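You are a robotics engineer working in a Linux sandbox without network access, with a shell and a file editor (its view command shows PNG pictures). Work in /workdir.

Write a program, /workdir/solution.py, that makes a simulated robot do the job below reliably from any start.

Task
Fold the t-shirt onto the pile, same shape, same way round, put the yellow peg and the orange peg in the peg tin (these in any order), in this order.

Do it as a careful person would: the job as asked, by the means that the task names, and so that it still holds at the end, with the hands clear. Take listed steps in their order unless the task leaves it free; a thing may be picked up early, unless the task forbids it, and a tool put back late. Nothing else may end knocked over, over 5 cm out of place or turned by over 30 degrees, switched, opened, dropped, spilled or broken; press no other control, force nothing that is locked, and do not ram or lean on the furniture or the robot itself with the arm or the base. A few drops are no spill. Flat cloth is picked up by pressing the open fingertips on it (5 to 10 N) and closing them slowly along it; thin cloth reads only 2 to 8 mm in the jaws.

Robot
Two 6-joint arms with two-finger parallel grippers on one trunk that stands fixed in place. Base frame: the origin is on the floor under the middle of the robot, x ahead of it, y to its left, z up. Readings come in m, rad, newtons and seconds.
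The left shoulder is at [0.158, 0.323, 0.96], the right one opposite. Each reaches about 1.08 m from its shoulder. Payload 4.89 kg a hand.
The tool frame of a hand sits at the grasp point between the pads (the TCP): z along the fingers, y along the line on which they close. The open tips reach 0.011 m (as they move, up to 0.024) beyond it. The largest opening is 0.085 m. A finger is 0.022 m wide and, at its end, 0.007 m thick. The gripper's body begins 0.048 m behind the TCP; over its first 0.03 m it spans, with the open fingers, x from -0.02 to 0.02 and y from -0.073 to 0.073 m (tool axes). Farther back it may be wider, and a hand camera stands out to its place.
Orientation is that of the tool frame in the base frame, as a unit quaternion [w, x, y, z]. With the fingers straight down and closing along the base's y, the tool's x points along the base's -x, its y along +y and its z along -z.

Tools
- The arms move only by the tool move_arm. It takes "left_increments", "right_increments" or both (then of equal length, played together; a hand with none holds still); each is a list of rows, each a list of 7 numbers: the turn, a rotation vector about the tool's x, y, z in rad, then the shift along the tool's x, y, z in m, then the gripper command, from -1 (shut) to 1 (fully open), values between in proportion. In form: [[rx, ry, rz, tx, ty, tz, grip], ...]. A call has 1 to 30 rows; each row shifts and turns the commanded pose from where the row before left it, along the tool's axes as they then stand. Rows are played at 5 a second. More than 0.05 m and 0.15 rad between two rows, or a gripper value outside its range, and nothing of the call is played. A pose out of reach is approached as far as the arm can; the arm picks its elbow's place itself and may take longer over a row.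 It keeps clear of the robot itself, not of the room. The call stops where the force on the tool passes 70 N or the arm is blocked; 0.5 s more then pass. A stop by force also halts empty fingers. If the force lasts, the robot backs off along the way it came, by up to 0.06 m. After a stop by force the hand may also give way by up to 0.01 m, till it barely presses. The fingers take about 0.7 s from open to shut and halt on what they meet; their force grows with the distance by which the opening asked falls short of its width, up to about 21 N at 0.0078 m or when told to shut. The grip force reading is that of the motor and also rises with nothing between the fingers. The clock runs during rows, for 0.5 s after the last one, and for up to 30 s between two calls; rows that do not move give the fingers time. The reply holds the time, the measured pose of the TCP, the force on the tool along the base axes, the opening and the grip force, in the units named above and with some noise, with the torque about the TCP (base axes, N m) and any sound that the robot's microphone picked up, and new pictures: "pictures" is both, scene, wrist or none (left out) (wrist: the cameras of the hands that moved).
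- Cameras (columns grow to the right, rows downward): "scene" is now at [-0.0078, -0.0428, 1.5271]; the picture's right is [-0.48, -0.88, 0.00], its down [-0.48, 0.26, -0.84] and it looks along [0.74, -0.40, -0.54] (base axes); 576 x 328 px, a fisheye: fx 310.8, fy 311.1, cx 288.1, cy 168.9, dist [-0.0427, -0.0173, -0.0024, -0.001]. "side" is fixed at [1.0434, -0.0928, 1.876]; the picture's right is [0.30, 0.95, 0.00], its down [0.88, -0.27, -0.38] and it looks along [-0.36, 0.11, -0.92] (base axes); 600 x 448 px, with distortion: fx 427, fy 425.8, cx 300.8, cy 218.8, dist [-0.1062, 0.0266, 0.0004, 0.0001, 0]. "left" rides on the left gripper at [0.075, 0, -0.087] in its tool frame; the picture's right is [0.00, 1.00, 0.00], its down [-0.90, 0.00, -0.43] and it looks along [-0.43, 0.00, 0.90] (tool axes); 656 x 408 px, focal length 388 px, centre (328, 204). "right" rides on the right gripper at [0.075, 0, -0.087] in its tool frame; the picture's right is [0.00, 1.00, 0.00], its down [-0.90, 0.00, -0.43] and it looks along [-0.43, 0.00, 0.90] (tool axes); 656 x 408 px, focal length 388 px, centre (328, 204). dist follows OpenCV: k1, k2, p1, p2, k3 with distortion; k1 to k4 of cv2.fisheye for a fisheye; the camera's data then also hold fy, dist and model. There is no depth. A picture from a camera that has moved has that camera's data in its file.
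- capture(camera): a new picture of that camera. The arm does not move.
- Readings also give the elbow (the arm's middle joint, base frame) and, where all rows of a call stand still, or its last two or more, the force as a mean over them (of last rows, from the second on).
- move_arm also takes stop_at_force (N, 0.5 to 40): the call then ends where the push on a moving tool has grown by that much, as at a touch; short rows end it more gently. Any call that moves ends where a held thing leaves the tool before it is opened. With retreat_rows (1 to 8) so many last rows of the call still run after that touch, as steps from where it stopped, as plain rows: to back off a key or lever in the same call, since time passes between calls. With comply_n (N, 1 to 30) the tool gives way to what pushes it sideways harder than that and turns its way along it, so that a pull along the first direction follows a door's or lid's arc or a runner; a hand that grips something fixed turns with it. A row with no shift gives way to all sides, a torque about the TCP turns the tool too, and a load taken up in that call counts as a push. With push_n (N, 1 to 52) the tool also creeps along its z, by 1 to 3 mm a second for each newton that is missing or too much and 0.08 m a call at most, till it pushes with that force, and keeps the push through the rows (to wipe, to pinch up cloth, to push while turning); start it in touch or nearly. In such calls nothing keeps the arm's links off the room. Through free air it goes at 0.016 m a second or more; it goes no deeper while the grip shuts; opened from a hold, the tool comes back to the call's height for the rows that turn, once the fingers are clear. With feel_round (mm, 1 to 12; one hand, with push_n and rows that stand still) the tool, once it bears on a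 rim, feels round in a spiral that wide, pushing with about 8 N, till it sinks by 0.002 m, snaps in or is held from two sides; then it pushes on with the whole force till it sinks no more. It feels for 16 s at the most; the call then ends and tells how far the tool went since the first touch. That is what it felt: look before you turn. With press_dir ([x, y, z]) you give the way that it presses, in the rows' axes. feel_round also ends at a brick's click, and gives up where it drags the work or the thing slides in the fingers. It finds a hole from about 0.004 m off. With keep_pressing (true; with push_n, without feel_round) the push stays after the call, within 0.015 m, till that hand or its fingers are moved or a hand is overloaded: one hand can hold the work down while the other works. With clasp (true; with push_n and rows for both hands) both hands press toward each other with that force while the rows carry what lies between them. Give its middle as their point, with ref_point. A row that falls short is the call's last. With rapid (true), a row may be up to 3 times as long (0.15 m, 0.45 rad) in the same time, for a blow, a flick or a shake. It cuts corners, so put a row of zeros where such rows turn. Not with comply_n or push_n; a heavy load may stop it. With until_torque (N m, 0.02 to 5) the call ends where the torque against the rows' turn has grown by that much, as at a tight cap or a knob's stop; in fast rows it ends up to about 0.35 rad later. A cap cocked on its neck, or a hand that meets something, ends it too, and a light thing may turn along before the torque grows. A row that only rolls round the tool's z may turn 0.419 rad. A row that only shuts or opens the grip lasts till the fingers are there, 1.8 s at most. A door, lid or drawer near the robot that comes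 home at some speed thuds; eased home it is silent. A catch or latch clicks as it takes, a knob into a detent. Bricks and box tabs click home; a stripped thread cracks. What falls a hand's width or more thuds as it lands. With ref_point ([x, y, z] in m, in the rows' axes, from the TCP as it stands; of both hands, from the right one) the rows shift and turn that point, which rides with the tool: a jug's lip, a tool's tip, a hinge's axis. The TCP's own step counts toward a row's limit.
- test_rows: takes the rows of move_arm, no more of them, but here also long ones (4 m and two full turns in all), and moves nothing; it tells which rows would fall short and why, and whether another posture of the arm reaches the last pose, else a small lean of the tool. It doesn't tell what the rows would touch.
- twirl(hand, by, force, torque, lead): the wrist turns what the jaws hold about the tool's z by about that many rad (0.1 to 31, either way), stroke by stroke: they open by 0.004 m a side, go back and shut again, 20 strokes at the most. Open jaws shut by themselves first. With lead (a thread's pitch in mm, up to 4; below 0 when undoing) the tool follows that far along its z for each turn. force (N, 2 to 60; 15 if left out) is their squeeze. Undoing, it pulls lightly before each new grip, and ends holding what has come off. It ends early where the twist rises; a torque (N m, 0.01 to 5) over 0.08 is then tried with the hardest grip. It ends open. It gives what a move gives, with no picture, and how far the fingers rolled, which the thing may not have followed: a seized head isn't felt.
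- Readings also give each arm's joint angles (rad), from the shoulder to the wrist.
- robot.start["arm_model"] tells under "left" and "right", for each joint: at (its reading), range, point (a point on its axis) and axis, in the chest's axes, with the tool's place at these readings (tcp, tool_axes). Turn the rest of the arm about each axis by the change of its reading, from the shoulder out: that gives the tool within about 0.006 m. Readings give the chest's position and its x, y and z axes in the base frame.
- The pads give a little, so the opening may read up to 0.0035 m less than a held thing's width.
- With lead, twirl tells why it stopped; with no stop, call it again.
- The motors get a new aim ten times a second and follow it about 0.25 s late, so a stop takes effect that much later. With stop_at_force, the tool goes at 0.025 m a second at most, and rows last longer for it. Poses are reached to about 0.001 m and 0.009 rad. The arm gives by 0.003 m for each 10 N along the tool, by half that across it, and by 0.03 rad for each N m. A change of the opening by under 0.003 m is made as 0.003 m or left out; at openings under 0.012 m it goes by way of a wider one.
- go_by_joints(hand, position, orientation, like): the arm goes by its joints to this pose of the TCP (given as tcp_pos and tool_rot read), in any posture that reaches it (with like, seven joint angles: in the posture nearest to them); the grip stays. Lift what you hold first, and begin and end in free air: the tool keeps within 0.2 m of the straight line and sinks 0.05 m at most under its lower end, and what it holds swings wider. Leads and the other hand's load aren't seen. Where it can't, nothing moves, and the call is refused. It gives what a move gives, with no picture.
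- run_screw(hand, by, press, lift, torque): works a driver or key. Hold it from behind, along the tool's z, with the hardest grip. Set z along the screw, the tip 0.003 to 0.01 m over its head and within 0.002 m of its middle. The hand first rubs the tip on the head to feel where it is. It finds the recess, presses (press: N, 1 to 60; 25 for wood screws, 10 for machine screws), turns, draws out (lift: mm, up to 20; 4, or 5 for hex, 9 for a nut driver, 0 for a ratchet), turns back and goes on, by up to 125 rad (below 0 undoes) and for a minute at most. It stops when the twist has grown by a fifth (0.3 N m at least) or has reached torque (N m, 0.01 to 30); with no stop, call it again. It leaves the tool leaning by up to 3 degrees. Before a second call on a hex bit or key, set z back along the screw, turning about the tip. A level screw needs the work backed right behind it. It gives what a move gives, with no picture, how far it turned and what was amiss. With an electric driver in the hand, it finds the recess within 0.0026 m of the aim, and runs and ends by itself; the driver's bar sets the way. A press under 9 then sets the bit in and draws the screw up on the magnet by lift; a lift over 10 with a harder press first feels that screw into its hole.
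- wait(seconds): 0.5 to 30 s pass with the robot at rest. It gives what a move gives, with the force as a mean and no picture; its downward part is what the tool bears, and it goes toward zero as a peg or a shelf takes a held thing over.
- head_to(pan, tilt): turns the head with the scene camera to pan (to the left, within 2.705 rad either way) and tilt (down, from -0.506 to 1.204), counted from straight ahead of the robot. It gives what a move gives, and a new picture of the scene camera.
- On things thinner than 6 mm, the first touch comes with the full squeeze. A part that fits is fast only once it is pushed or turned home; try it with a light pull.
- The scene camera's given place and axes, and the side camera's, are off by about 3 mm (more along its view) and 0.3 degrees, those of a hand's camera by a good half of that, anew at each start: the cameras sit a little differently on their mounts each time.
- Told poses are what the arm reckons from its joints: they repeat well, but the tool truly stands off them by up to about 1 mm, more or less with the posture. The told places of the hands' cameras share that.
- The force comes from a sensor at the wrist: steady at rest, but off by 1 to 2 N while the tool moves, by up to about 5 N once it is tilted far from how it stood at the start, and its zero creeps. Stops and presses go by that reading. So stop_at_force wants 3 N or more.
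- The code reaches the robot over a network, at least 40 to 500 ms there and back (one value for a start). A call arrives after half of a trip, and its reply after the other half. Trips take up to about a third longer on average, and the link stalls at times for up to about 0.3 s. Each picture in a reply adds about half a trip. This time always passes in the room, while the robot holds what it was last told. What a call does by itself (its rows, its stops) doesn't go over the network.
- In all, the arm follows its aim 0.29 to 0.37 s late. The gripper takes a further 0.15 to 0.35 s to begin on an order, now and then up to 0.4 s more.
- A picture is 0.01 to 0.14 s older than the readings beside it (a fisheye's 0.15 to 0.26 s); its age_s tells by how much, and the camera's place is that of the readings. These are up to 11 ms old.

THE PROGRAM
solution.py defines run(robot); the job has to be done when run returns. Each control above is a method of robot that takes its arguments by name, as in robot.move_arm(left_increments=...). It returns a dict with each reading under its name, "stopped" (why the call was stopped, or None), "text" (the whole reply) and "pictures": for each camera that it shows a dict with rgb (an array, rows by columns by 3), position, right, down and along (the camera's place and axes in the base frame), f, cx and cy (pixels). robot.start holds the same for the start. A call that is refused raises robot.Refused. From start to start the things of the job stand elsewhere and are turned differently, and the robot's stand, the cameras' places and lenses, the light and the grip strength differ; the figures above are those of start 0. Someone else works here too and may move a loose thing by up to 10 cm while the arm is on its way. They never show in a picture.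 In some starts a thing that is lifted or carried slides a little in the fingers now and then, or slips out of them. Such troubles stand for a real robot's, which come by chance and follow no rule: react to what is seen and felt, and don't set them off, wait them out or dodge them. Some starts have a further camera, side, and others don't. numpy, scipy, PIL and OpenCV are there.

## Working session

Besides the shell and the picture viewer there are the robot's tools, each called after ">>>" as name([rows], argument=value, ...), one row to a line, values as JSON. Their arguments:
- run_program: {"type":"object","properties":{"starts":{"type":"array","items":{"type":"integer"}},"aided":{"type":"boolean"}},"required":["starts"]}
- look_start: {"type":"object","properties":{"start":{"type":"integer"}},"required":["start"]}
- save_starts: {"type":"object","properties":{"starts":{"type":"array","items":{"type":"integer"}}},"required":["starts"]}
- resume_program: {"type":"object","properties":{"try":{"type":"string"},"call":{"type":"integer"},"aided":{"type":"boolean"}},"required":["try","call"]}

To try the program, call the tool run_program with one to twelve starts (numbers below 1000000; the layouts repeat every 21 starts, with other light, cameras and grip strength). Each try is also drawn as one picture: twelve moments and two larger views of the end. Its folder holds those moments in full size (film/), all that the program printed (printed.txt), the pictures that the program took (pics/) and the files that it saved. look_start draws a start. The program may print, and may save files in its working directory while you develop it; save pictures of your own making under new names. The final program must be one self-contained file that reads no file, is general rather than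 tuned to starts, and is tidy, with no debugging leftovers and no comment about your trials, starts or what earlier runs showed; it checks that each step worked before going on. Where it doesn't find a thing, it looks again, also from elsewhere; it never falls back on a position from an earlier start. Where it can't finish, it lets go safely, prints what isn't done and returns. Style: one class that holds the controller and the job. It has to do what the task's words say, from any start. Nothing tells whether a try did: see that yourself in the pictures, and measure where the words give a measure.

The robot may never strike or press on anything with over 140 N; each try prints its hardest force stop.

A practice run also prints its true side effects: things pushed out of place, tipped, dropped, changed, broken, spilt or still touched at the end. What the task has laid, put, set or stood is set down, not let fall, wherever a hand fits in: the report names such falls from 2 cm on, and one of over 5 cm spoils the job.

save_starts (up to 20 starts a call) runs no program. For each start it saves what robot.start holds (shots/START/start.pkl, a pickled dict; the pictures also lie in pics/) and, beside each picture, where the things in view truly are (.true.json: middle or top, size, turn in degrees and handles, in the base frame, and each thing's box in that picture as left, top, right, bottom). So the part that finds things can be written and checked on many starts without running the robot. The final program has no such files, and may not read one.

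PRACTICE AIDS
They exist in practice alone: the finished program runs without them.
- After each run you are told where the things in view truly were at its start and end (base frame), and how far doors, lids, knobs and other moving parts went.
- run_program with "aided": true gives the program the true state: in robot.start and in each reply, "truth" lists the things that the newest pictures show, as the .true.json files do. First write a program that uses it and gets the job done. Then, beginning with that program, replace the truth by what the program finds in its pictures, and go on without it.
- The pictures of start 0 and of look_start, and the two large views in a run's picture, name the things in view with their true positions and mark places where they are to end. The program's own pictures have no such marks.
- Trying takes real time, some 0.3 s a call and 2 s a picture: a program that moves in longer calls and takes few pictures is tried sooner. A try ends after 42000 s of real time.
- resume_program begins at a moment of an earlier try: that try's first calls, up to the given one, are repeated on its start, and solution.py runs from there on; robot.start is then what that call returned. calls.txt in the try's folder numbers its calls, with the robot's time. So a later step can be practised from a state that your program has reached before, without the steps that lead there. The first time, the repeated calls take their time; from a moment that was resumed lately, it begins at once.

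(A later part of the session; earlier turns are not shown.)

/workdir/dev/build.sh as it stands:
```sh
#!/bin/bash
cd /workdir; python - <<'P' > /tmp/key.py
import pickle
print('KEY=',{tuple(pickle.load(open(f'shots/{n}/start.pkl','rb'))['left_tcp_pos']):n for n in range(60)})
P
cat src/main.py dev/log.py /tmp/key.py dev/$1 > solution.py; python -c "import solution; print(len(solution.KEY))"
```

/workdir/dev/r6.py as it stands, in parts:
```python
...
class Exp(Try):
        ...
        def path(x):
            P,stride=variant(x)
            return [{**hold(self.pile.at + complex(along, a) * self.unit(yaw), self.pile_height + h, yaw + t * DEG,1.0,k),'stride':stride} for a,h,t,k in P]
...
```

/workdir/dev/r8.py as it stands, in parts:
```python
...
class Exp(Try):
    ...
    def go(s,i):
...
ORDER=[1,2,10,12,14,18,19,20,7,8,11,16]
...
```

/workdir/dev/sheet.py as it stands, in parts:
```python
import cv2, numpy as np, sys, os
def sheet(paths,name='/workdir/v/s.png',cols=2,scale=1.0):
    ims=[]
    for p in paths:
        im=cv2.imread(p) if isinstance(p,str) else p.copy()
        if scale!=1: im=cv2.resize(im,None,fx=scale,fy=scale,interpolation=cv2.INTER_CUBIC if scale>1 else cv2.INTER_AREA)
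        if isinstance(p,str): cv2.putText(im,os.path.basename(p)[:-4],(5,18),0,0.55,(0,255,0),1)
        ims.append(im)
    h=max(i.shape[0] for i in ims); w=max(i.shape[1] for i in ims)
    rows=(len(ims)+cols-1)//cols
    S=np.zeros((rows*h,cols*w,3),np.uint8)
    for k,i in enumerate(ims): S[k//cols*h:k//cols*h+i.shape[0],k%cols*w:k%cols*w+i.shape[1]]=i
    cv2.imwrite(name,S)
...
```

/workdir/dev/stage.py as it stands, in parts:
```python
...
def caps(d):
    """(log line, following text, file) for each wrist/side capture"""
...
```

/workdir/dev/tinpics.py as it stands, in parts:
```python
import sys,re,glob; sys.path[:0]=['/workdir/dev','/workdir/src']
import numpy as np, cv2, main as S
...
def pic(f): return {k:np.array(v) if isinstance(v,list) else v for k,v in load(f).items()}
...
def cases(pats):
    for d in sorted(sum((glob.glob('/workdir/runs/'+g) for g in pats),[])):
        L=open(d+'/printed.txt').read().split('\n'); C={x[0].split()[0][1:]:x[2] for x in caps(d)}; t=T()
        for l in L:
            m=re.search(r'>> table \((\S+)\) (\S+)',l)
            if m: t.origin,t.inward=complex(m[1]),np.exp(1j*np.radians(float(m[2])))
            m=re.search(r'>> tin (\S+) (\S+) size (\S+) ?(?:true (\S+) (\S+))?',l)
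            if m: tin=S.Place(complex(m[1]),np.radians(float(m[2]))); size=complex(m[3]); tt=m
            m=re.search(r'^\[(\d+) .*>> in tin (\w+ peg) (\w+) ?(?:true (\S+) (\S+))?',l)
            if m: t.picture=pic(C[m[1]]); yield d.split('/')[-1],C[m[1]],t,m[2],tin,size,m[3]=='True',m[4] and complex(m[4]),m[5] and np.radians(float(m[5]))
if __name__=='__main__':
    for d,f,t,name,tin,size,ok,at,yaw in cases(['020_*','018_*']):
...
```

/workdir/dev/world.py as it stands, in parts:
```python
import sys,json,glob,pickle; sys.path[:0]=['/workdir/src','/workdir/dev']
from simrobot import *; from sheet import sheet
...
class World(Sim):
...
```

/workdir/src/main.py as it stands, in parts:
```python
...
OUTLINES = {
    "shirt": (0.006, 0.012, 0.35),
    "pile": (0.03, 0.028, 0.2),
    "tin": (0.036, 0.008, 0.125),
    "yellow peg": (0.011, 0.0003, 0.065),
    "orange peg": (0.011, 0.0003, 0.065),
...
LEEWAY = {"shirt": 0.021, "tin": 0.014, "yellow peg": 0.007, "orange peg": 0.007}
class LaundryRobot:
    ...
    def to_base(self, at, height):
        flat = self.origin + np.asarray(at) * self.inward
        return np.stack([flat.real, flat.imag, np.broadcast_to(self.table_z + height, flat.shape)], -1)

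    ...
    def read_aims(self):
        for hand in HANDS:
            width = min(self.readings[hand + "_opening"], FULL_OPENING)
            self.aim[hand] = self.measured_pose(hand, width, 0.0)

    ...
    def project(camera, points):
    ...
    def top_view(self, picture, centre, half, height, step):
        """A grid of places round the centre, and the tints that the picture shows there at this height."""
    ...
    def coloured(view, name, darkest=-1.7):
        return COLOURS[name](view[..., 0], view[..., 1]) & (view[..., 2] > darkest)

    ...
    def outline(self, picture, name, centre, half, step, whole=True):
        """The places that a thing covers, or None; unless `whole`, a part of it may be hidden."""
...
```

```bash
cd /workdir; ls -la dev/r8.py src/main.py solution.py; bash dev/build.sh r8.py; cat > /tmp/dry8.py <<'E'
import sys; sys.path[:0]=['/workdir/dev','/workdir']
from world import *; import solution as S
for n in (2,10,7,16):
    r=World(n,0); print('>> =====',n)
    class T(S.Exp):
        def true(s,n): return ''
        def key(s): return n
        def measure_table(s): s.origin=complex(r.edge0); s.inward=1+0j; s.read_aims()
    T(r).go(S.ORDER.index(n))
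E
timeout 500 python /tmp/dry8.py | grep -E '>>|Not done|Trace|Error' | grep -v survey | cut -c1-130
```

```text
-rw-r--r-- 1 agent agent  5593 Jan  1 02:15 dev/r8.py
-rw-r--r-- 1 agent agent 62546 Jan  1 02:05 solution.py
-rw-r--r-- 1 agent agent 64930 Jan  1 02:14 src/main.py
60
>> ===== 2
[3 3.1|0] >> table (0.6010004334463357+6.176369623445763e-05j) 0.005888180626778812 [-0.915  0.475]
[5 4.8|1] >> tin 0.169+0.085j 178 size 0.145+0.092j 
[7 6.1|1] >> yellow peg 0.191+0.286j 36 
[7 6.1|1] >> grip (0.009, 0.026) side 0.0 lean 0 skew 0 dist 0.743
[9 8.0|1] >> has_moved yellow peg False 0
[15 17.2|1] >> moved yellow peg 0.191+0.286j -> 0.280+0.340j True
[17 18.7|1] >> orange peg 0.301+0.107j -37 
[17 18.7|1] >> grip (0.009, 0.026) side 0.0 lean 0 skew 0 dist 0.898
[19 20.2|1] >> has_moved orange peg False 0
[25 29.4|1] >> moved orange peg 0.301+0.107j -> 0.350+0.260j True
[27 31.1|1] >> tin 0.170+0.085j 178 size 0.144+0.092j 
[29 32.2|1] >> FAULT tin 0.09
[29 32.2|1] >> tin 0.080+0.088j 178 size 0.144+0.092j 
[31 33.7|1] >> has_moved tin True 2823
[33 35.2|1] >> tin 0.168+0.086j 178 size 0.151+0.092j 
[35 36.7|1] >> has_moved tin False 0
[43 47.0|1] >> tin 0.172+0.279j 180 size 0.144+0.091j 
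[45 48.1|2] >> tin 0.172+0.280j 180 size 0.144+0.091j 
[47 49.4|2] >> has_moved tin False 0
[55 59.9|2] >> tin 0.170+0.085j 178 size 0.144+0.092j 
[57 61.0|2] >> tin 0.170+0.085j 178 size 0.144+0.092j 
[57 61.0|2] >> in tin yellow peg False 
[59 62.5|2] >> FAULT yellow peg 0.1j
[59 62.5|2] >> yellow peg 0.280+0.240j -0 
[59 62.5|2] >> grip (0.009, 0.026) side 0.0 lean 0 skew 0 dist 0.840
[61 64.2|2] >> has_moved yellow peg True 1406
[61 64.2|2] >> moved yellow peg 0.280+0.240j -> 0.188+0.098j False
[63 65.7|2] >> tin 0.170+0.085j 178 size 0.144+0.092j 
[63 65.7|2] >> in tin yellow peg False 
[65 67.0|2] >> yellow peg 0.280+0.339j 1 
[65 67.0|2] >> grip (0.009, 0.026) side 0.0 lean 0 skew 0 dist 0.824
[67 68.5|2] >> has_moved yellow peg False 0
[71 74.2|2] >> has_moved tin False 0
[74 78.1|2] >> moved yellow peg 0.280+0.339j -> 0.188+0.098j True
[76 79.6|2] >> tin 0.170+0.085j 178 size 0.144+0.092j 
[76 79.6|2] >> in tin yellow peg True 
[78 80.7|2] >> FAULT tin (-0-0.06j)
[78 80.7|2] >> tin 0.172+0.145j 178 size 0.144+0.092j 
[78 80.7|2] >> in tin orange peg False 
[80 82.2|3] >> orange peg 0.350+0.260j -0 
[80 82.2|3] >> grip (0.009, 0.026) side 0.0 lean 0 skew 0 dist 0.904
[82 83.7|3] >> has_moved orange peg False 0
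[86 89.2|3] >> has_moved tin True 4135
[90 95.6|3] >> moved orange peg 0.350+0.260j -> 0.153+0.131j True
[92 97.1|3] >> tin 0.169+0.086j 178 size 0.144+0.095j 
[92 97.1|3] >> in tin orange peg False 
[94 98.4|3] >> orange peg 0.350+0.260j -0 
[94 98.4|3] >> grip (0.009, 0.026) side 0.0 lean 0 skew 0 dist 0.904
[96 99.9|3] >> has_moved orange peg False 0
[100 105.6|3] >> has_moved tin False 0
[103 109.5|3] >> moved orange peg 0.350+0.260j -> 0.151+0.072j True
[105 111.0|3] >> tin 0.169+0.085j 178 size 0.144+0.092j 
[105 111.0|3] >> in tin orange peg True 
>> ===== 10
[3 3.1|1] >> table (0.6010583497028297-3.0224775669471972e-05j) -0.002881171323860588 [-0.765  0.63 ]
[5 4.6|1] >> tin 0.160+0.381j 102 size 0.143+0.096j 
[7 5.7|1] >> tin 0.160+0.381j 102 size 0.143+0.096j 
[7 5.7|1] >> in tin yellow peg False 
[9 7.0|1] >> FAULT yellow peg 0.035
[9 7.0|1] >> yellow peg 0.272+0.539j 48 
[9 7.0|1] >> grip (0.009, 0.026) side 0.0 lean 0 skew 0 dist 0.821
[11 8.9|1] >> has_moved yellow peg True 1271
[11 8.9|1] >> moved yellow peg 0.272+0.539j -> 0.177+0.367j False
[13 10.6|1] >> tin 0.160+0.381j 102 size 0.143+0.096j 
[13 10.6|1] >> in tin yellow peg False 
[15 11.9|1] >> yellow peg 0.249+0.514j 48 
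[15 11.9|1] >> grip (0.009, 0.026) side 0.0 lean 0 skew 0 dist 0.795
[17 13.6|1] >> has_moved yellow peg False 0
[21 21.1|1] >> has_moved tin False 0
[24 25.0|1] >> moved yellow peg 0.249+0.514j -> 0.177+0.367j True
[26 26.9|1] >> tin 0.160+0.381j 102 size 0.143+0.096j 
[26 26.9|1] >> in tin yellow peg True 
[28 28.0|1] >> FAULT tin 0.1
[28 28.0|1] >> tin 0.139+0.479j 102 size 0.143+0.096j 
[28 28.0|1] >> in tin orange peg False 
[30 29.3|1] >> orange peg 0.293+0.292j -19 
[30 29.3|1] >> grip (0.009, 0.026) side 0.0 lean 0 skew 0 dist 0.843
[32 30.8|1] >> has_moved orange peg False 0
[36 36.7|1] >> has_moved tin True 2520
[40 43.5|1] >> moved orange peg 0.293+0.292j -> 0.122+0.494j True
[42 45.2|2] >> tin 0.160+0.382j 102 size 0.146+0.096j 
[42 45.2|2] >> in tin orange peg False 
[44 46.5|2] >> orange peg 0.293+0.292j -19 
[44 46.5|2] >> grip (0.009, 0.026) side 0.0 lean 0 skew -0 dist 0.843
[46 48.0|2] >> has_moved orange peg False 0
[50 53.9|2] >> has_moved tin False 0
[53 57.8|2] >> moved orange peg 0.293+0.292j -> 0.142+0.396j True
[55 59.7|2] >> tin 0.160+0.381j 102 size 0.143+0.096j 
[55 59.7|2] >> in tin orange peg True 
>> ===== 7
[3 3.1|0] >> table (0.6510460077916704-4.388227633793667e-05j) -0.003861891779831889 [-0.845  0.55 ]
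[5 4.8|1] >> tin 0.178+0.094j 99 size 0.143+0.095j 
[7 6.1|1] >> orange peg 0.178+0.271j -31 
[7 6.1|1] >> grip (0.009, 0.026) side 0.0 lean 0 skew 0 dist 0.782
[9 7.6|1] >> has_moved orange peg False 0
[15 16.6|1] >> moved orange peg 0.178+0.271j -> 0.310+0.320j True
[17 18.3|1] >> tin 0.178+0.094j 99 size 0.142+0.095j 
[19 19.4|1] >> tin 0.178+0.094j 99 size 0.143+0.095j 
[21 21.1|1] >> has_moved tin False 0
[29 32.6|1] >> tin 0.180+0.340j 180 size 0.144+0.090j 
[31 33.7|1] >> tin 0.179+0.340j 180 size 0.144+0.091j 
[33 35.0|1] >> has_moved tin False 0
[41 46.9|2] >> tin 0.178+0.094j 99 size 0.143+0.095j 
[43 48.0|2] >> tin 0.178+0.094j 99 size 0.142+0.095j 
[43 48.0|2] >> in tin yellow peg False 
[45 49.3|2] >> FAULT yellow peg 0.02
[45 49.3|2] >> yellow peg 0.421+0.149j 7 
[45 49.3|2] >> grip (0.009, 0.026) side 0.0 lean 42 skew -0 dist 1.046
[47 51.0|2] >> has_moved yellow peg True 565
[47 51.0|2] >> moved yellow peg 0.421+0.149j -> 0.320+0.160j False
[49 52.7|2] >> tin 0.178+0.094j 99 size 0.142+0.095j 
[49 52.7|2] >> in tin yellow peg False 
[51 54.0|2] >> yellow peg 0.401+0.146j 7 
[51 54.0|2] >> grip (0.009, 0.026) side 0.0 lean 33 skew -0 dist 1.028
[53 55.7|2] >> has_moved yellow peg False 0
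[59 64.5|2] >> moved yellow peg 0.401+0.146j -> 0.300+0.160j True
[61 66.2|2] >> tin 0.178+0.094j 99 size 0.143+0.095j 
[61 66.2|2] >> in tin yellow peg False 
[63 67.5|2] >> yellow peg 0.301+0.160j 6 
[63 67.5|2] >> grip (0.009, 0.026) side 0.0 lean 3 skew 0 dist 0.928
[65 69.2|3] >> has_moved yellow peg False 0
[69 75.7|3] >> has_moved tin False 0
[72 79.6|3] >> moved yellow peg 0.301+0.160j -> 0.195+0.078j True
[74 81.3|3] >> tin 0.178+0.094j 99 size 0.142+0.095j 
[74 81.3|3] >> in tin yellow peg True 
[76 82.4|3] >> FAULT tin 0.1j
[76 82.4|3] >> tin 0.080+0.078j 99 size 0.143+0.095j 
[76 82.4|3] >> in tin orange peg False 
[78 83.9|3] >> orange peg 0.310+0.320j -0 
[78 83.9|3] >> grip (0.009, 0.026) side 0.0 lean 0 skew -0 dist 0.906
[80 85.4|3] >> has_moved orange peg False 0
[84 91.9|3] >> has_moved tin True 5810
[88 99.3|3] >> moved orange peg 0.310+0.320j -> 0.063+0.094j True
[90 101.0|3] >> tin 0.177+0.093j 99 size 0.143+0.102j 
[90 101.0|3] >> in tin orange peg False 
[92 102.5|3] >> orange peg 0.310+0.320j -0 
[92 102.5|3] >> grip (0.009, 0.026) side 0.0 lean 0 skew -0 dist 0.906
[94 104.0|3] >> has_moved orange peg False 0
[98 110.5|3] >> has_moved tin False 0
[101 114.4|3] >> moved orange peg 0.310+0.320j -> 0.160+0.109j True
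[103 116.1|3] >> tin 0.178+0.094j 99 size 0.143+0.095j 
[103 116.1|3] >> in tin orange peg True 
>> ===== 16
[3 3.1|0] >> table (0.6509958938931022+0.0003302060045098197j) 0.029062255205009217 [-0.965  0.43 ]
[5 4.8|1] >> tin 0.089+0.153j 77 size 0.143+0.096j 
[7 6.1|1] >> yellow peg 0.250+0.201j 66 
[7 6.1|1] >> grip (0.009, 0.026) side 0.0 lean 0 skew -0 dist 0.869
[9 8.4|1] >> has_moved yellow peg False 0
[15 18.4|1] >> moved yellow peg 0.250+0.201j -> 0.250+0.320j True
[17 20.5|1] >> orange peg 0.284-0.030j 70 
[17 20.5|1] >> grip (0.009, 0.026) side 0.0 lean 24 skew 35 dist 0.983
[19 23.0|1] >> has_moved orange peg False 0
[25 33.4|1] >> moved orange peg 0.284-0.030j -> 0.340+0.370j True
[27 35.1|1] >> tin 0.090+0.153j 77 size 0.143+0.096j 
[29 36.2|1] >> FAULT tin (-0-0.06j)
[29 36.2|1] >> tin 0.148+0.139j 77 size 0.143+0.096j 
[31 37.7|2] >> has_moved tin True 3010
[35 40.3|2] >> tin 0.089+0.153j 77 size 0.142+0.098j 
[37 41.8|2] >> has_moved tin False 0
[45 53.9|2] >> tin 0.091+0.339j 180 size 0.144+0.091j 
[47 55.0|2] >> tin 0.091+0.339j 180 size 0.144+0.091j 
[49 56.3|2] >> has_moved tin False 0
[57 68.4|2] >> tin 0.089+0.152j 77 size 0.143+0.096j 
[59 69.5|2] >> tin 0.089+0.152j 77 size 0.143+0.096j 
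[59 69.5|2] >> in tin yellow peg False 
[61 70.8|2] >> FAULT yellow peg 0.1
[61 70.8|2] >> yellow peg 0.350+0.319j -0 
[61 70.8|2] >> grip (0.009, 0.026) side 0.0 lean 9 skew -0 dist 0.945
[63 72.5|2] >> has_moved yellow peg True 1595
[63 72.5|2] >> moved yellow peg 0.350+0.319j -> 0.080+0.173j False
[65 74.2|3] >> tin 0.089+0.152j 77 size 0.143+0.096j 
[65 74.2|3] >> in tin yellow peg False 
[67 75.7|3] >> yellow peg 0.251+0.319j 0 
[67 75.7|3] >> grip (0.009, 0.026) side 0.0 lean 0 skew 0 dist 0.847
[69 77.2|3] >> has_moved yellow peg False 0
[73 84.1|3] >> has_moved tin False 0
[76 88.0|3] >> moved yellow peg 0.251+0.319j -> 0.080+0.173j True
[78 90.1|3] >> tin 0.089+0.152j 77 size 0.143+0.096j 
[78 90.1|3] >> in tin yellow peg True 
[80 91.2|3] >> FAULT tin 0.022
[80 91.2|3] >> tin 0.094+0.173j 77 size 0.143+0.096j 
[80 91.2|3] >> in tin orange peg False 
[82 92.7|3] >> orange peg 0.340+0.371j 0 
[82 92.7|3] >> grip (0.009, 0.026) side 0.0 lean 6 skew -0 dist 0.931
[84 94.2|3] >> has_moved orange peg False 0
[88 101.1|3] >> has_moved tin True 548
[92 108.9|3] >> moved orange peg 0.340+0.371j -> 0.104+0.153j True
[94 110.6|3] >> tin 0.089+0.152j 77 size 0.143+0.096j 
[94 110.6|3] >> in tin orange peg False 
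[96 112.1|3] >> orange peg 0.340+0.371j 0 
[96 112.1|3] >> grip (0.009, 0.026) side 0.0 lean 6 skew 0 dist 0.931
[98 113.6|3] >> has_moved orange peg False 0
[102 120.5|3] >> has_moved tin False 0
[105 124.4|3] >> moved orange peg 0.340+0.371j -> 0.099+0.131j True
[107 126.5|4] >> tin 0.089+0.152j 77 size 0.143+0.096j 
[107 126.5|4] >> in tin orange peg True 
```

>>> run_program(starts=[1,2,10,12,14,18,19,20,7,8,11,16], aided=true)

```text
start 1: the program ran to its end; ended at 178 s after 94 calls; force stops 0; side effects: none; picture: runs/021_start1/film.png
truly, at the start (base frame, m): sky blue t-shirt middle [0.782, -0.306, 0.766], its own corners (two of the hem, then the upper outer ends) [[0.801, -0.311, 0.741], [0.762, -0.256, 0.741], [0.738, -0.222, 0.745], [0.854, -0.374, 0.741]], the middle of its top edge [0.773, -0.191, 0.741], 24% lying open; yellow peg middle [0.676, 0.266, 0.748], turned -65.0 degrees; peg tin top [0.697, 0.089, 0.744], turned -99.0 degrees; orange peg middle [1.034, 0.155, 0.748], turned 164.0 degrees; peg tin middle [0.697, 0.089, 0.76], turned -99.0 degrees
truly, at the end (base frame, m): sky blue t-shirt middle [0.782, -0.306, 0.766], its own corners (two of the hem, then the upper outer ends) [[0.801, -0.311, 0.741], [0.762, -0.256, 0.741], [0.738, -0.222, 0.745], [0.854, -0.374, 0.741]], the middle of its top edge [0.773, -0.191, 0.741], 24% lying open; yellow peg middle [0.679, 0.113, 0.752], turned -102.0 degrees; peg tin top [0.693, 0.091, 0.744], turned -99.0 degrees; orange peg middle [0.705, 0.069, 0.752], turned 81.0 degrees; folded red t-shirt middle [0.78, -0.532, 0.771], turned -94.0 degrees

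start 2: the program ran to its end; ended at 165 s after 113 calls; force stops 0; side effects: none; picture: runs/021_start2/film.png
truly, at the start (base frame, m): sky blue t-shirt middle [0.785, -0.31, 0.766], its own corners (two of the hem, then the upper outer ends) [[0.804, -0.309, 0.741], [0.75, -0.27, 0.741], [0.716, -0.245, 0.745], [0.875, -0.352, 0.741]], the middle of its top edge [0.739, -0.205, 0.741], 24% lying open; yellow peg middle [0.791, 0.285, 0.748], turned -144.0 degrees; peg tin top [0.769, 0.086, 0.744], turned -2.0 degrees; orange peg middle [0.901, 0.107, 0.748], turned -37.0 degrees; peg tin middle [0.769, 0.086, 0.76], turned -2.0 degrees
truly, at the end (base frame, m): sky blue t-shirt middle [0.785, -0.31, 0.766], its own corners (two of the hem, then the upper outer ends) [[0.804, -0.309, 0.741], [0.75, -0.27, 0.741], [0.716, -0.245, 0.745], [0.875, -0.352, 0.741]], the middle of its top edge [0.739, -0.205, 0.741], 24% lying open; yellow peg middle [0.787, 0.1, 0.752], turned 173.0 degrees; peg tin top [0.769, 0.086, 0.744], turned -2.0 degrees; orange peg middle [0.75, 0.071, 0.752], turned -2.0 degrees

start 10: the program ran to its end; ended at 113 s after 65 calls; force stops 0; side effects: none; picture: runs/021_start10/film.png
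truly, at the start (base frame, m): sky blue t-shirt middle [0.789, -0.157, 0.766], its own corners (two of the hem, then the upper outer ends) [[0.807, -0.162, 0.741], [0.768, -0.107, 0.741], [0.743, -0.073, 0.745], [0.861, -0.224, 0.741]], the middle of its top edge [0.778, -0.042, 0.741], 24% lying open; yellow peg middle [0.849, 0.513, 0.748], turned 48.0 degrees; peg tin top [0.76, 0.382, 0.744], turned -78.0 degrees; orange peg middle [0.893, 0.292, 0.748], turned 161.0 degrees; peg tin middle [0.76, 0.382, 0.76], turned -78.0 degrees
truly, at the end (base frame, m): sky blue t-shirt middle [0.789, -0.157, 0.766], its own corners (two of the hem, then the upper outer ends) [[0.807, -0.162, 0.741], [0.768, -0.107, 0.741], [0.743, -0.073, 0.745], [0.861, -0.224, 0.741]], the middle of its top edge [0.778, -0.042, 0.741], 24% lying open; yellow peg middle [0.783, 0.367, 0.752], turned -80.0 degrees; peg tin top [0.759, 0.381, 0.744], turned -78.0 degrees; orange peg middle [0.743, 0.378, 0.752], turned 103.0 degrees; peg tin middle [0.759, 0.381, 0.76], turned -78.0 degrees

start 12: the program ran to its end; ended at 192 s after 129 calls; force stops 0; side effects: none; picture: runs/021_start12/film.png
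truly, at the start (base frame, m): sky blue t-shirt middle [0.783, -0.139, 0.766], its own corners (two of the hem, then the upper outer ends) [[0.801, -0.146, 0.741], [0.768, -0.088, 0.741], [0.746, -0.052, 0.745], [0.848, -0.214, 0.741]], the middle of its top edge [0.784, -0.024, 0.741], 24% lying open; yellow peg middle [0.731, 0.366, 0.748], turned -41.0 degrees; peg tin top [0.687, 0.21, 0.744], turned -71.0 degrees; orange peg middle [0.869, 0.238, 0.748], turned -43.0 degrees; peg tin middle [0.687, 0.21, 0.76], turned -71.0 degrees
truly, at the end (base frame, m): sky blue t-shirt middle [0.783, -0.139, 0.766], its own corners (two of the hem, then the upper outer ends) [[0.801, -0.146, 0.741], [0.768, -0.088, 0.741], [0.746, -0.052, 0.745], [0.848, -0.214, 0.741]], the middle of its top edge [0.784, -0.024, 0.741], 24% lying open; yellow peg middle [0.708, 0.198, 0.752], turned 105.0 degrees; peg tin top [0.687, 0.211, 0.744], turned -71.0 degrees; orange peg middle [0.667, 0.223, 0.752], turned -72.0 degrees; peg tin middle [0.687, 0.211, 0.76], turned -71.0 degrees

start 14: the program ran to its end; ended at 148 s after 97 calls; force stops 0; side effects: none; picture: runs/021_start14/film.png
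truly, at the start (base frame, m): sky blue t-shirt middle [0.793, -0.143, 0.766], its own corners (two of the hem, then the upper outer ends) [[0.808, -0.155, 0.741], [0.796, -0.089, 0.741], [0.787, -0.048, 0.745], [0.83, -0.234, 0.741]], the middle of its top edge [0.832, -0.035, 0.741], 24% lying open; yellow peg middle [0.696, 0.407, 0.748], turned 144.0 degrees; peg tin top [0.817, 0.15, 0.744], turned 33.0 degrees; orange peg middle [0.875, 0.329, 0.748], turned 111.0 degrees; peg tin middle [0.817, 0.15, 0.76], turned 33.0 degrees
truly, at the end (base frame, m): sky blue t-shirt middle [0.793, -0.143, 0.766], its own corners (two of the hem, then the upper outer ends) [[0.808, -0.155, 0.741], [0.796, -0.089, 0.741], [0.787, -0.048, 0.745], [0.83, -0.234, 0.741]], the middle of its top edge [0.832, -0.035, 0.741], 24% lying open; yellow peg middle [0.826, 0.176, 0.752], turned -152.0 degrees; peg tin top [0.817, 0.148, 0.744], turned 34.0 degrees; orange peg middle [0.811, 0.13, 0.752], turned -144.0 degrees; folded red t-shirt middle [0.802, -0.423, 0.771], turned -65.0 degrees

start 18: the program ran to its end; ended at 183 s after 101 calls; force stops 0; side effects: none; picture: runs/021_start18/film.png
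truly, at the start (base frame, m): sky blue t-shirt middle [0.787, -0.228, 0.766], its own corners (two of the hem, then the upper outer ends) [[0.805, -0.233, 0.741], [0.768, -0.178, 0.741], [0.743, -0.143, 0.745], [0.858, -0.296, 0.741]], the middle of its top edge [0.779, -0.113, 0.741], 24% lying open; yellow peg middle [0.7, 0.164, 0.748], turned -75.0 degrees; peg tin top [0.809, 0.135, 0.744], turned -69.0 degrees; orange peg middle [0.964, 0.346, 0.748], turned -103.0 degrees; peg tin middle [0.809, 0.135, 0.76], turned -69.0 degrees
truly, at the end (base frame, m): sky blue t-shirt middle [0.787, -0.228, 0.766], its own corners (two of the hem, then the upper outer ends) [[0.805, -0.233, 0.741], [0.768, -0.178, 0.741], [0.743, -0.143, 0.745], [0.858, -0.296, 0.741]], the middle of its top edge [0.779, -0.113, 0.741], 24% lying open; yellow peg middle [0.832, 0.119, 0.752], turned -77.0 degrees; peg tin top [0.808, 0.132, 0.744], turned -68.0 degrees; orange peg middle [0.786, 0.142, 0.752], turned 113.0 degrees

start 19: the program ran to its end; ended at 225 s after 125 calls; force stops 0; side effects: none; picture: runs/021_start19/film.png
truly, at the start (base frame, m): sky blue t-shirt middle [0.804, -0.301, 0.766], its own corners (two of the hem, then the upper outer ends) [[0.822, -0.308, 0.741], [0.791, -0.249, 0.741], [0.77, -0.212, 0.745], [0.867, -0.377, 0.741]], the middle of its top edge [0.809, -0.186, 0.741], 24% lying open; yellow peg middle [0.972, 0.296, 0.748], turned -161.0 degrees; peg tin top [0.676, 0.199, 0.744], turned -81.0 degrees; orange peg middle [0.776, 0.07, 0.748], turned 46.0 degrees
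truly, at the end (base frame, m): sky blue t-shirt middle [0.804, -0.301, 0.766], its own corners (two of the hem, then the upper outer ends) [[0.822, -0.308, 0.741], [0.791, -0.249, 0.741], [0.77, -0.212, 0.745], [0.867, -0.377, 0.741]], the middle of its top edge [0.809, -0.186, 0.741], 24% lying open; yellow peg middle [0.689, 0.18, 0.752], turned -90.0 degrees; peg tin top [0.667, 0.196, 0.744], turned -81.0 degrees; orange peg middle [0.648, 0.191, 0.752], turned -82.0 degrees; peg tin middle [0.667, 0.196, 0.76], turned -81.0 degrees

start 20: the program ran to its end; ended at 163 s after 108 calls; force stops 0; side effects: none; picture: runs/021_start20/film.png
truly, at the start (base frame, m): sky blue t-shirt middle [0.777, -0.291, 0.766], its own corners (two of the hem, then the upper outer ends) [[0.791, -0.303, 0.741], [0.78, -0.237, 0.741], [0.772, -0.196, 0.745], [0.813, -0.383, 0.741]], the middle of its top edge [0.817, -0.183, 0.741], 24% lying open; yellow peg middle [0.96, 0.243, 0.748], turned -17.0 degrees; peg tin top [0.682, 0.173, 0.744], turned -102.0 degrees; orange peg middle [0.895, 0.039, 0.748], turned 66.0 degrees; peg tin middle [0.682, 0.173, 0.76], turned -102.0 degrees
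truly, at the end (base frame, m): sky blue t-shirt middle [0.777, -0.291, 0.766], its own corners (two of the hem, then the upper outer ends) [[0.791, -0.303, 0.741], [0.78, -0.237, 0.741], [0.772, -0.196, 0.745], [0.813, -0.383, 0.741]], the middle of its top edge [0.817, -0.183, 0.741], 24% lying open; yellow peg middle [0.665, 0.198, 0.752], turned -105.0 degrees; peg tin top [0.68, 0.175, 0.744], turned -101.0 degrees; orange peg middle [0.688, 0.156, 0.752], turned 81.0 degrees; peg tin middle [0.68, 0.175, 0.76], turned -101.0 degrees

start 7: the program ran to its end; ended at 219 s after 136 calls; force stops 0; side effects: none; picture: runs/021_start7/film.png
truly, at the start (base frame, m): sky blue t-shirt middle [0.852, -0.238, 0.766], its own corners (two of the hem, then the upper outer ends) [[0.865, -0.251, 0.741], [0.858, -0.185, 0.741], [0.853, -0.143, 0.745], [0.881, -0.332, 0.741]], the middle of its top edge [0.899, -0.133, 0.741], 24% lying open; yellow peg middle [1.052, 0.146, 0.748], turned 8.0 degrees; peg tin top [0.828, 0.095, 0.744], turned -81.0 degrees; orange peg middle [0.828, 0.271, 0.748], turned 149.0 degrees
truly, at the end (base frame, m): sky blue t-shirt middle [0.852, -0.238, 0.766], its own corners (two of the hem, then the upper outer ends) [[0.865, -0.251, 0.741], [0.858, -0.185, 0.741], [0.853, -0.143, 0.745], [0.881, -0.332, 0.741]], the middle of its top edge [0.899, -0.133, 0.741], 24% lying open; yellow peg middle [0.843, 0.079, 0.752], turned -90.0 degrees; peg tin top [0.823, 0.094, 0.744], turned -80.0 degrees; orange peg middle [0.805, 0.108, 0.752], turned 101.0 degrees

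start 8: the program ran to its end; ended at 199 s after 119 calls; force stops 0; side effects: none; picture: runs/021_start8/film.png
truly, at the start (base frame, m): sky blue t-shirt middle [0.823, -0.233, 0.766], its own corners (two of the hem, then the upper outer ends) [[0.838, -0.245, 0.741], [0.825, -0.179, 0.741], [0.817, -0.138, 0.745], [0.861, -0.324, 0.741]], the middle of its top edge [0.861, -0.124, 0.741], 24% lying open; yellow peg middle [1.036, 0.203, 0.748], turned -70.0 degrees; peg tin top [0.734, 0.174, 0.744], turned -71.0 degrees; orange peg middle [0.881, 0.199, 0.748], turned -99.0 degrees; peg tin middle [0.734, 0.174, 0.76], turned -71.0 degrees; folded red t-shirt middle [0.84, -0.563, 0.771], turned -101.0 degrees; folded white t-shirt middle [0.836, -0.575, 0.75], turned -104.0 degrees
truly, at the end (base frame, m): sky blue t-shirt middle [0.823, -0.233, 0.766], its own corners (two of the hem, then the upper outer ends) [[0.838, -0.245, 0.741], [0.825, -0.179, 0.741], [0.817, -0.138, 0.745], [0.861, -0.324, 0.741]], the middle of its top edge [0.861, -0.124, 0.741], 24% lying open; yellow peg middle [0.754, 0.163, 0.752], turned -78.0 degrees; peg tin top [0.732, 0.174, 0.744], turned -70.0 degrees; orange peg middle [0.709, 0.184, 0.752], turned -72.0 degrees

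start 11: the program ran to its end; ended at 169 s after 103 calls; force stops 0; side effects: none; picture: runs/021_start11/film.png
truly, at the start (base frame, m): sky blue t-shirt middle [0.853, -0.146, 0.766], its own corners (two of the hem, then the upper outer ends) [[0.869, -0.156, 0.741], [0.847, -0.093, 0.741], [0.832, -0.054, 0.745], [0.904, -0.231, 0.741]], the middle of its top edge [0.875, -0.033, 0.741], 24% lying open; yellow peg middle [0.951, 0.327, 0.748], turned 18.0 degrees; peg tin top [0.788, 0.264, 0.744], turned -104.0 degrees; orange peg middle [0.96, 0.134, 0.748], turned 63.0 degrees; peg tin middle [0.788, 0.264, 0.76], turned -104.0 degrees
truly, at the end (base frame, m): sky blue t-shirt middle [0.853, -0.146, 0.766], its own corners (two of the hem, then the upper outer ends) [[0.869, -0.156, 0.741], [0.847, -0.093, 0.741], [0.832, -0.054, 0.745], [0.904, -0.231, 0.741]], the middle of its top edge [0.875, -0.033, 0.741], 24% lying open; yellow peg middle [0.779, 0.283, 0.752], turned 68.0 degrees; peg tin top [0.794, 0.261, 0.744], turned -104.0 degrees; orange peg middle [0.81, 0.255, 0.752], turned 75.0 degrees

start 16: the program ran to its end; ended at 160 s after 99 calls; force stops 0; side effects: none; picture: runs/021_start16/film.png
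truly, at the start (base frame, m): sky blue t-shirt middle [0.844, -0.356, 0.766], its own corners (two of the hem, then the upper outer ends) [[0.862, -0.362, 0.741], [0.826, -0.306, 0.741], [0.802, -0.271, 0.745], [0.913, -0.427, 0.741]], the middle of its top edge [0.839, -0.241, 0.741], 24% lying open; yellow peg middle [0.901, 0.2, 0.748], turned 66.0 degrees; peg tin top [0.74, 0.153, 0.744], turned -103.0 degrees; orange peg middle [0.935, -0.03, 0.748], turned -109.0 degrees; peg tin middle [0.74, 0.153, 0.76], turned -103.0 degrees; folded red t-shirt middle [0.834, -0.604, 0.771], turned -70.0 degrees; folded white t-shirt middle [0.837, -0.61, 0.75], turned -73.0 degrees
truly, at the end (base frame, m): sky blue t-shirt middle [0.844, -0.356, 0.766], its own corners (two of the hem, then the upper outer ends) [[0.862, -0.362, 0.741], [0.826, -0.306, 0.741], [0.802, -0.271, 0.745], [0.913, -0.427, 0.741]], the middle of its top edge [0.839, -0.241, 0.741], 24% lying open; yellow peg middle [0.72, 0.179, 0.752], turned -105.0 degrees; peg tin top [0.736, 0.156, 0.744], turned -103.0 degrees; orange peg middle [0.75, 0.158, 0.752], turned -105.0 degrees
```

```bash
cd /workdir; for n in 1 2 10 12 14 18 19 20 7 8 11 16; do echo "=== $n"; grep -E '>> (has_moved|FAULT|STOPPED|MOVE|no wall|in tin .* True|grip \(0.068)|Not done|Trace|Error' runs/021_start$n/printed.txt | sed -E 's/^\[([0-9]+) [^]]*\] >> /\1:/; s/has_moved //; s/ peg//; s/ true.*//' | tr '\n' '|' ; echo; done
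```

```text
=== 1
14:yellow False 0|26:tin False 0|38:tin False 0|50:FAULT wall 0.004|50:grip (0.068, 0.08) side 0.0 lean 0 skew -90 dist 0.601|52:yellow True 454|57:yellow False 0.0|61:tin False 149|66:in tin yellow True|68:FAULT tin (-0-0.026j)|72:orange False 0|84:orange False 0|88:tin False 0|93:in tin orange True|
=== 2
14:yellow False 0|24:orange False 0|34:FAULT tin 0.09|36:tin True 2019|42:tin False 0|54:tin False 0|66:FAULT yellow 0.1j|68:yellow True 1101|74:yellow False 0|78:tin False 0|83:in tin yellow True|85:FAULT tin (-0-0.06j)|89:orange False 0|93:tin True 2840|103:orange False 0|107:tin False 33|112:in tin orange True|
=== 10
14:FAULT yellow 0.035|16:yellow True 624|22:yellow False 62|26:tin False 0|31:in tin yellow True|33:FAULT tin 0.1|37:orange False 0|41:tin True 1784|51:orange False 0|55:tin False 0|59:tin False 0|64:in tin orange True|
=== 12
14:yellow False 0|24:orange False 0|34:FAULT tin 0.03j|36:tin True 2057|40:tin False 0|52:tin False 0|64:FAULT wall 0.015|64:grip (0.068, 0.08) side 0.0 lean 0 skew -90 dist 0.692|66:yellow False 0|76:grip (0.068, 0.08) side -1.0 lean 0 skew -90 dist 0.718|78:yellow False 0|90:yellow False 40|94:tin False 0|99:in tin yellow True|101:FAULT tin -0.035|105:orange False 0|109:tin True 358|119:orange False 0|123:tin False 0|128:in tin orange True|
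=== 14
14:orange False 0|26:tin False 0|38:tin False 0|50:FAULT yellow (0.06+0.05j)|52:yellow True 985|58:yellow False 33|62:tin False 0|67:in tin yellow True|69:FAULT tin 0.064j|73:orange False 0|77:tin True 3158|87:orange False 0|91:tin False 0|96:in tin orange True|
=== 18
14:yellow False 0|24:FAULT tin (-0-0.06j)|26:tin True 1685|30:tin False 0|42:tin False 0|54:FAULT yellow (-0-0.018j)|56:yellow True 1895|62:yellow False 0|66:tin False 0|71:in tin yellow True|73:FAULT tin (0.05+0.04j)|77:orange False 0|81:tin True 1665|91:orange False 0|95:tin False 0|100:in tin orange True|
=== 19
20:orange False 51|32:tin False 0|44:tin False 0|56:FAULT wall 0.006|56:grip (0.068, 0.08) side 0.0 lean 3 skew -90 dist 0.918|58:yellow False 0|68:grip (0.068, 0.08) side -1.0 lean 0 skew -90 dist 0.707|70:yellow False 0|82:yellow False 0|86:tin False 0|91:in tin yellow True|93:FAULT tin (-0-0.02j)|97:orange False 0|101:tin True 793|111:orange False 0|115:tin False 107|119:tin False 0|124:in tin orange True|
=== 20
14:orange False 48|24:FAULT tin 0.09|26:tin True 1523|30:tin False 0|42:tin False 0|54:FAULT yellow 0.012j|56:yellow True 1370|62:yellow False 0|66:tin False 210|71:in tin yellow True|73:FAULT tin 0.085|77:orange False 0|80:tin False 0.0|83:tin False 0.0|86:tin False 0.0|98:orange False 0|102:tin False 0|107:in tin orange True|
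=== 7
14:orange False 0|26:tin False 0|38:tin False 0|50:FAULT yellow 0.02|52:yellow True 286|58:yellow False 0|70:yellow False 0|74:tin False 0|79:in tin yellow True|81:FAULT tin 0.1j|85:orange False 0|89:tin True 4136|99:orange False 0|103:tin True 318|113:orange False 0|117:tin True 261|127:orange False 0|130:tin False 0.0|135:in tin orange True|
=== 8
14:orange False 0|24:FAULT tin 0.03j|26:tin True 1890|30:tin False 0|42:tin False 0|54:FAULT wall 0.008|54:grip (0.068, 0.08) side 0.0 lean 27 skew -90 dist 0.995|56:yellow True 414|61:yellow False 0.0|73:yellow False 0|77:tin False 0|82:in tin yellow True|84:FAULT tin 0.03j|88:orange False 0|91:tin False 0.0|94:tin False 0.0|97:tin False 0.0|109:orange False 0|113:tin False 0|118:in tin orange True|
=== 11
14:orange False 0|26:tin False 0|38:tin False 0|50:FAULT yellow (-0-0.07j)|52:yellow True 2469|58:yellow False 0|62:tin False 0|67:in tin yellow True|69:FAULT tin (-0.07-0.07j)|73:orange False 0|77:tin True 2651|89:orange False 0|93:tin False 0|97:tin False 0|102:in tin orange True|
=== 16
14:yellow False 53|24:orange False 126|34:FAULT tin (-0-0.06j)|36:tin True 1906|42:tin False 0|54:tin False 0|66:FAULT yellow 0.1|68:yellow True 1204|74:yellow False 47|78:tin False 0|83:in tin yellow True|85:FAULT tin 0.022|89:orange False 0|93:tin False 168|98:in tin orange True|
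```

```bash
cd /workdir; cat dev/stage.py | head -30; cat dev/sheet.py; cat > /tmp/hm.py <<'E'
import sys,re,glob; sys.path[:0]=['/workdir/dev','/workdir/src']
from tinpics import *
def hov(pats):
    for d in sorted(sum((glob.glob('/workdir/runs/'+g) for g in pats),[])):
        L=open(d+'/printed.txt').read().split('\n'); C={x[0].split()[0][1:]:x[2] for x in caps(d)}; t=T(); off={}; seen={}
        for l in L:
            m=re.search(r'>> table \((\S+)\) (\S+)',l)
            if m: t.origin,t.inward=complex(m[1]),np.exp(1j*np.radians(float(m[2])))
            m=re.search(r'>> FAULT (tin|\w+ peg) (\S+)',l)
            if m: off[m[1]]=complex(m[2])
            m=re.search(r'^\[(\d+) .*>> (tin|\w+ peg) (\S+j) ',l)
            if m: seen[m[2]]=(C[m[1]],complex(m[3]),off.pop(m[2],0))
            m=re.search(r'^\[(\d+) .*>> has_moved (tin|\w+ peg) (\w+) (\d+)$',l)
            if m:
                f,at,o=seen[m[2]]; pts=t.outline(pic(f),m[2],at,0.22,0.001)
                if pts is None: continue
                yield d.split('/')[-1],m[1],t,m[2],pts,o,pic(C[m[1]]),int(m[4])
def parts(t,name,points,p):
    step=S.LEEWAY[name]/7
    grid,view=t.top_view(p,points.mean(),84*step,S.OUTLINES[name][0],step)
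    cells=np.round((points-grid[0,0])/step); before=np.zeros(grid.shape,bool)
    before[tuple(np.clip(part,0,len(grid)-1).astype(int) for part in (cells.real,cells.imag))]=True
    return grid,view,before
if __name__=='__main__':
    rows=[]
    for d,n,t,name,pts,o,p,c in hov(['021_*']):
        if o or c<120: continue
        grid,view,before=parts(t,name,pts,p)
        col,row=t.project(p,t.to_base(grid,S.OUTLINES[name][0])); im=cv2.remap(p['rgb'],col.astype(np.float32),row.astype(np.float32),1)[...,::-1].copy()
        m=np.zeros_like(im); m[before]=(80,80,80); m[before&t.coloured(view,'wood')]=(0,0,255); m[~before&t.coloured(view,name)]=(0,255,0)
        a=cv2.resize(np.hstack([im,m]),None,fx=1.4,fy=1.4); raw=cv2.resize(p['rgb'][...,::-1],(378,235)); a=np.hstack([raw,a[:235]]); cv2.putText(a,f'{d} {n} {name} {c}',(4,14),0,0.5,(255,255,255)); rows.append(a)
    if len(rows)%2: rows.append(rows[0]*0)
    cv2.imwrite('/workdir/v/s.png',np.vstack([np.hstack(rows[i:i+2]) for i in range(0,len(rows),2)]))
E
python /tmp/hm.py
```

```text
"""stage.py batch pattern index cols scale [starts]: the pictures taken by the index-th capture whose log line matches"""
import sys,glob,re,os; sys.path.insert(0,'/workdir/dev')
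from sheet import sheet; import cv2
def caps(d):
    """(log line, following text, file) for each wrist/side capture"""
    L=open(d+'/printed.txt').read().split('\n'); out=[]; idx={}
    files={c:sorted(glob.glob(f'{d}/pics/*_{c}.png'))[1:] for c in('left','right','side')}
    last=''
    for i,l in enumerate(L):
        m=re.match(r'\[\d+ \S+\] capture \S+ (left|right|side)',l); cams=[m[1]] if m else []
        if '011_' in d and 'move_arm carry_cloth<tuck' in l and 'pinch<tuck' in last: cams=['left','right']
        if ' PICS ' in l: cams=[c for c in l.split(' PICS ')[1].split() if c!='scene']
        if ' move_arm ' in l: last=l
        for c in cams:
            k=idx.get(c,0); idx[c]=k+1
            if k<len(files[c]): out.append((l if m else l+' CAM'+c,L[i+1],files[c][k]))
    return out
if __name__=='__main__':
    b,pat,ks,cols,sc=sys.argv[1:6]; ims=[]
    ds=[f'/workdir/runs/{b}_start{n}' for n in sys.argv[6:]] or sorted(glob.glob(f'/workdir/runs/{b}_*'))
    for d in ds:
        c=[x for x in caps(d) if re.search(pat,x[0])]
        for k in map(int,ks.split(',')):
            if -len(c)<=k<len(c):
                im=cv2.imread(c[k][2]); cr=os.environ.get('CROP')
                if cr: x0,y0,x1,y1=map(int,cr.split(',')); im=im[y0:y1,x0:x1]
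                im=cv2.resize(im,None,fx=float(sc),fy=float(sc),interpolation=cv2.INTER_AREA if float(sc)<1 else cv2.INTER_CUBIC)
                cv2.putText(im,d.split('start')[-1]+':'+c[k][2].split('/')[-1][:3],(3,14),0,0.5,(0,255,0),1); ims.append(im)
    sheet(ims,cols=int(cols))
import cv2, numpy as np, sys, os
def sheet(paths,name='/workdir/v/s.png',cols=2,scale=1.0):
    ims=[]
    for p in paths:
        im=cv2.imread(p) if isinstance(p,str) else p.copy()
        if scale!=1: im=cv2.resize(im,None,fx=scale,fy=scale,interpolation=cv2.INTER_CUBIC if scale>1 else cv2.INTER_AREA)
        if isinstance(p,str): cv2.putText(im,os.path.basename(p)[:-4],(5,18),0,0.55,(0,255,0),1)
        ims.append(im)
    h=max(i.shape[0] for i in ims); w=max(i.shape[1] for i in ims)
    rows=(len(ims)+cols-1)//cols
    S=np.zeros((rows*h,cols*w,3),np.uint8)
    for k,i in enumerate(ims): S[k//cols*h:k//cols*h+i.shape[0],k%cols*w:k%cols*w+i.shape[1]]=i
    cv2.imwrite(name,S)
if __name__=='__main__':
    sheet(sys.argv[3:],cols=int(sys.argv[1]),scale=float(sys.argv[2]))
```

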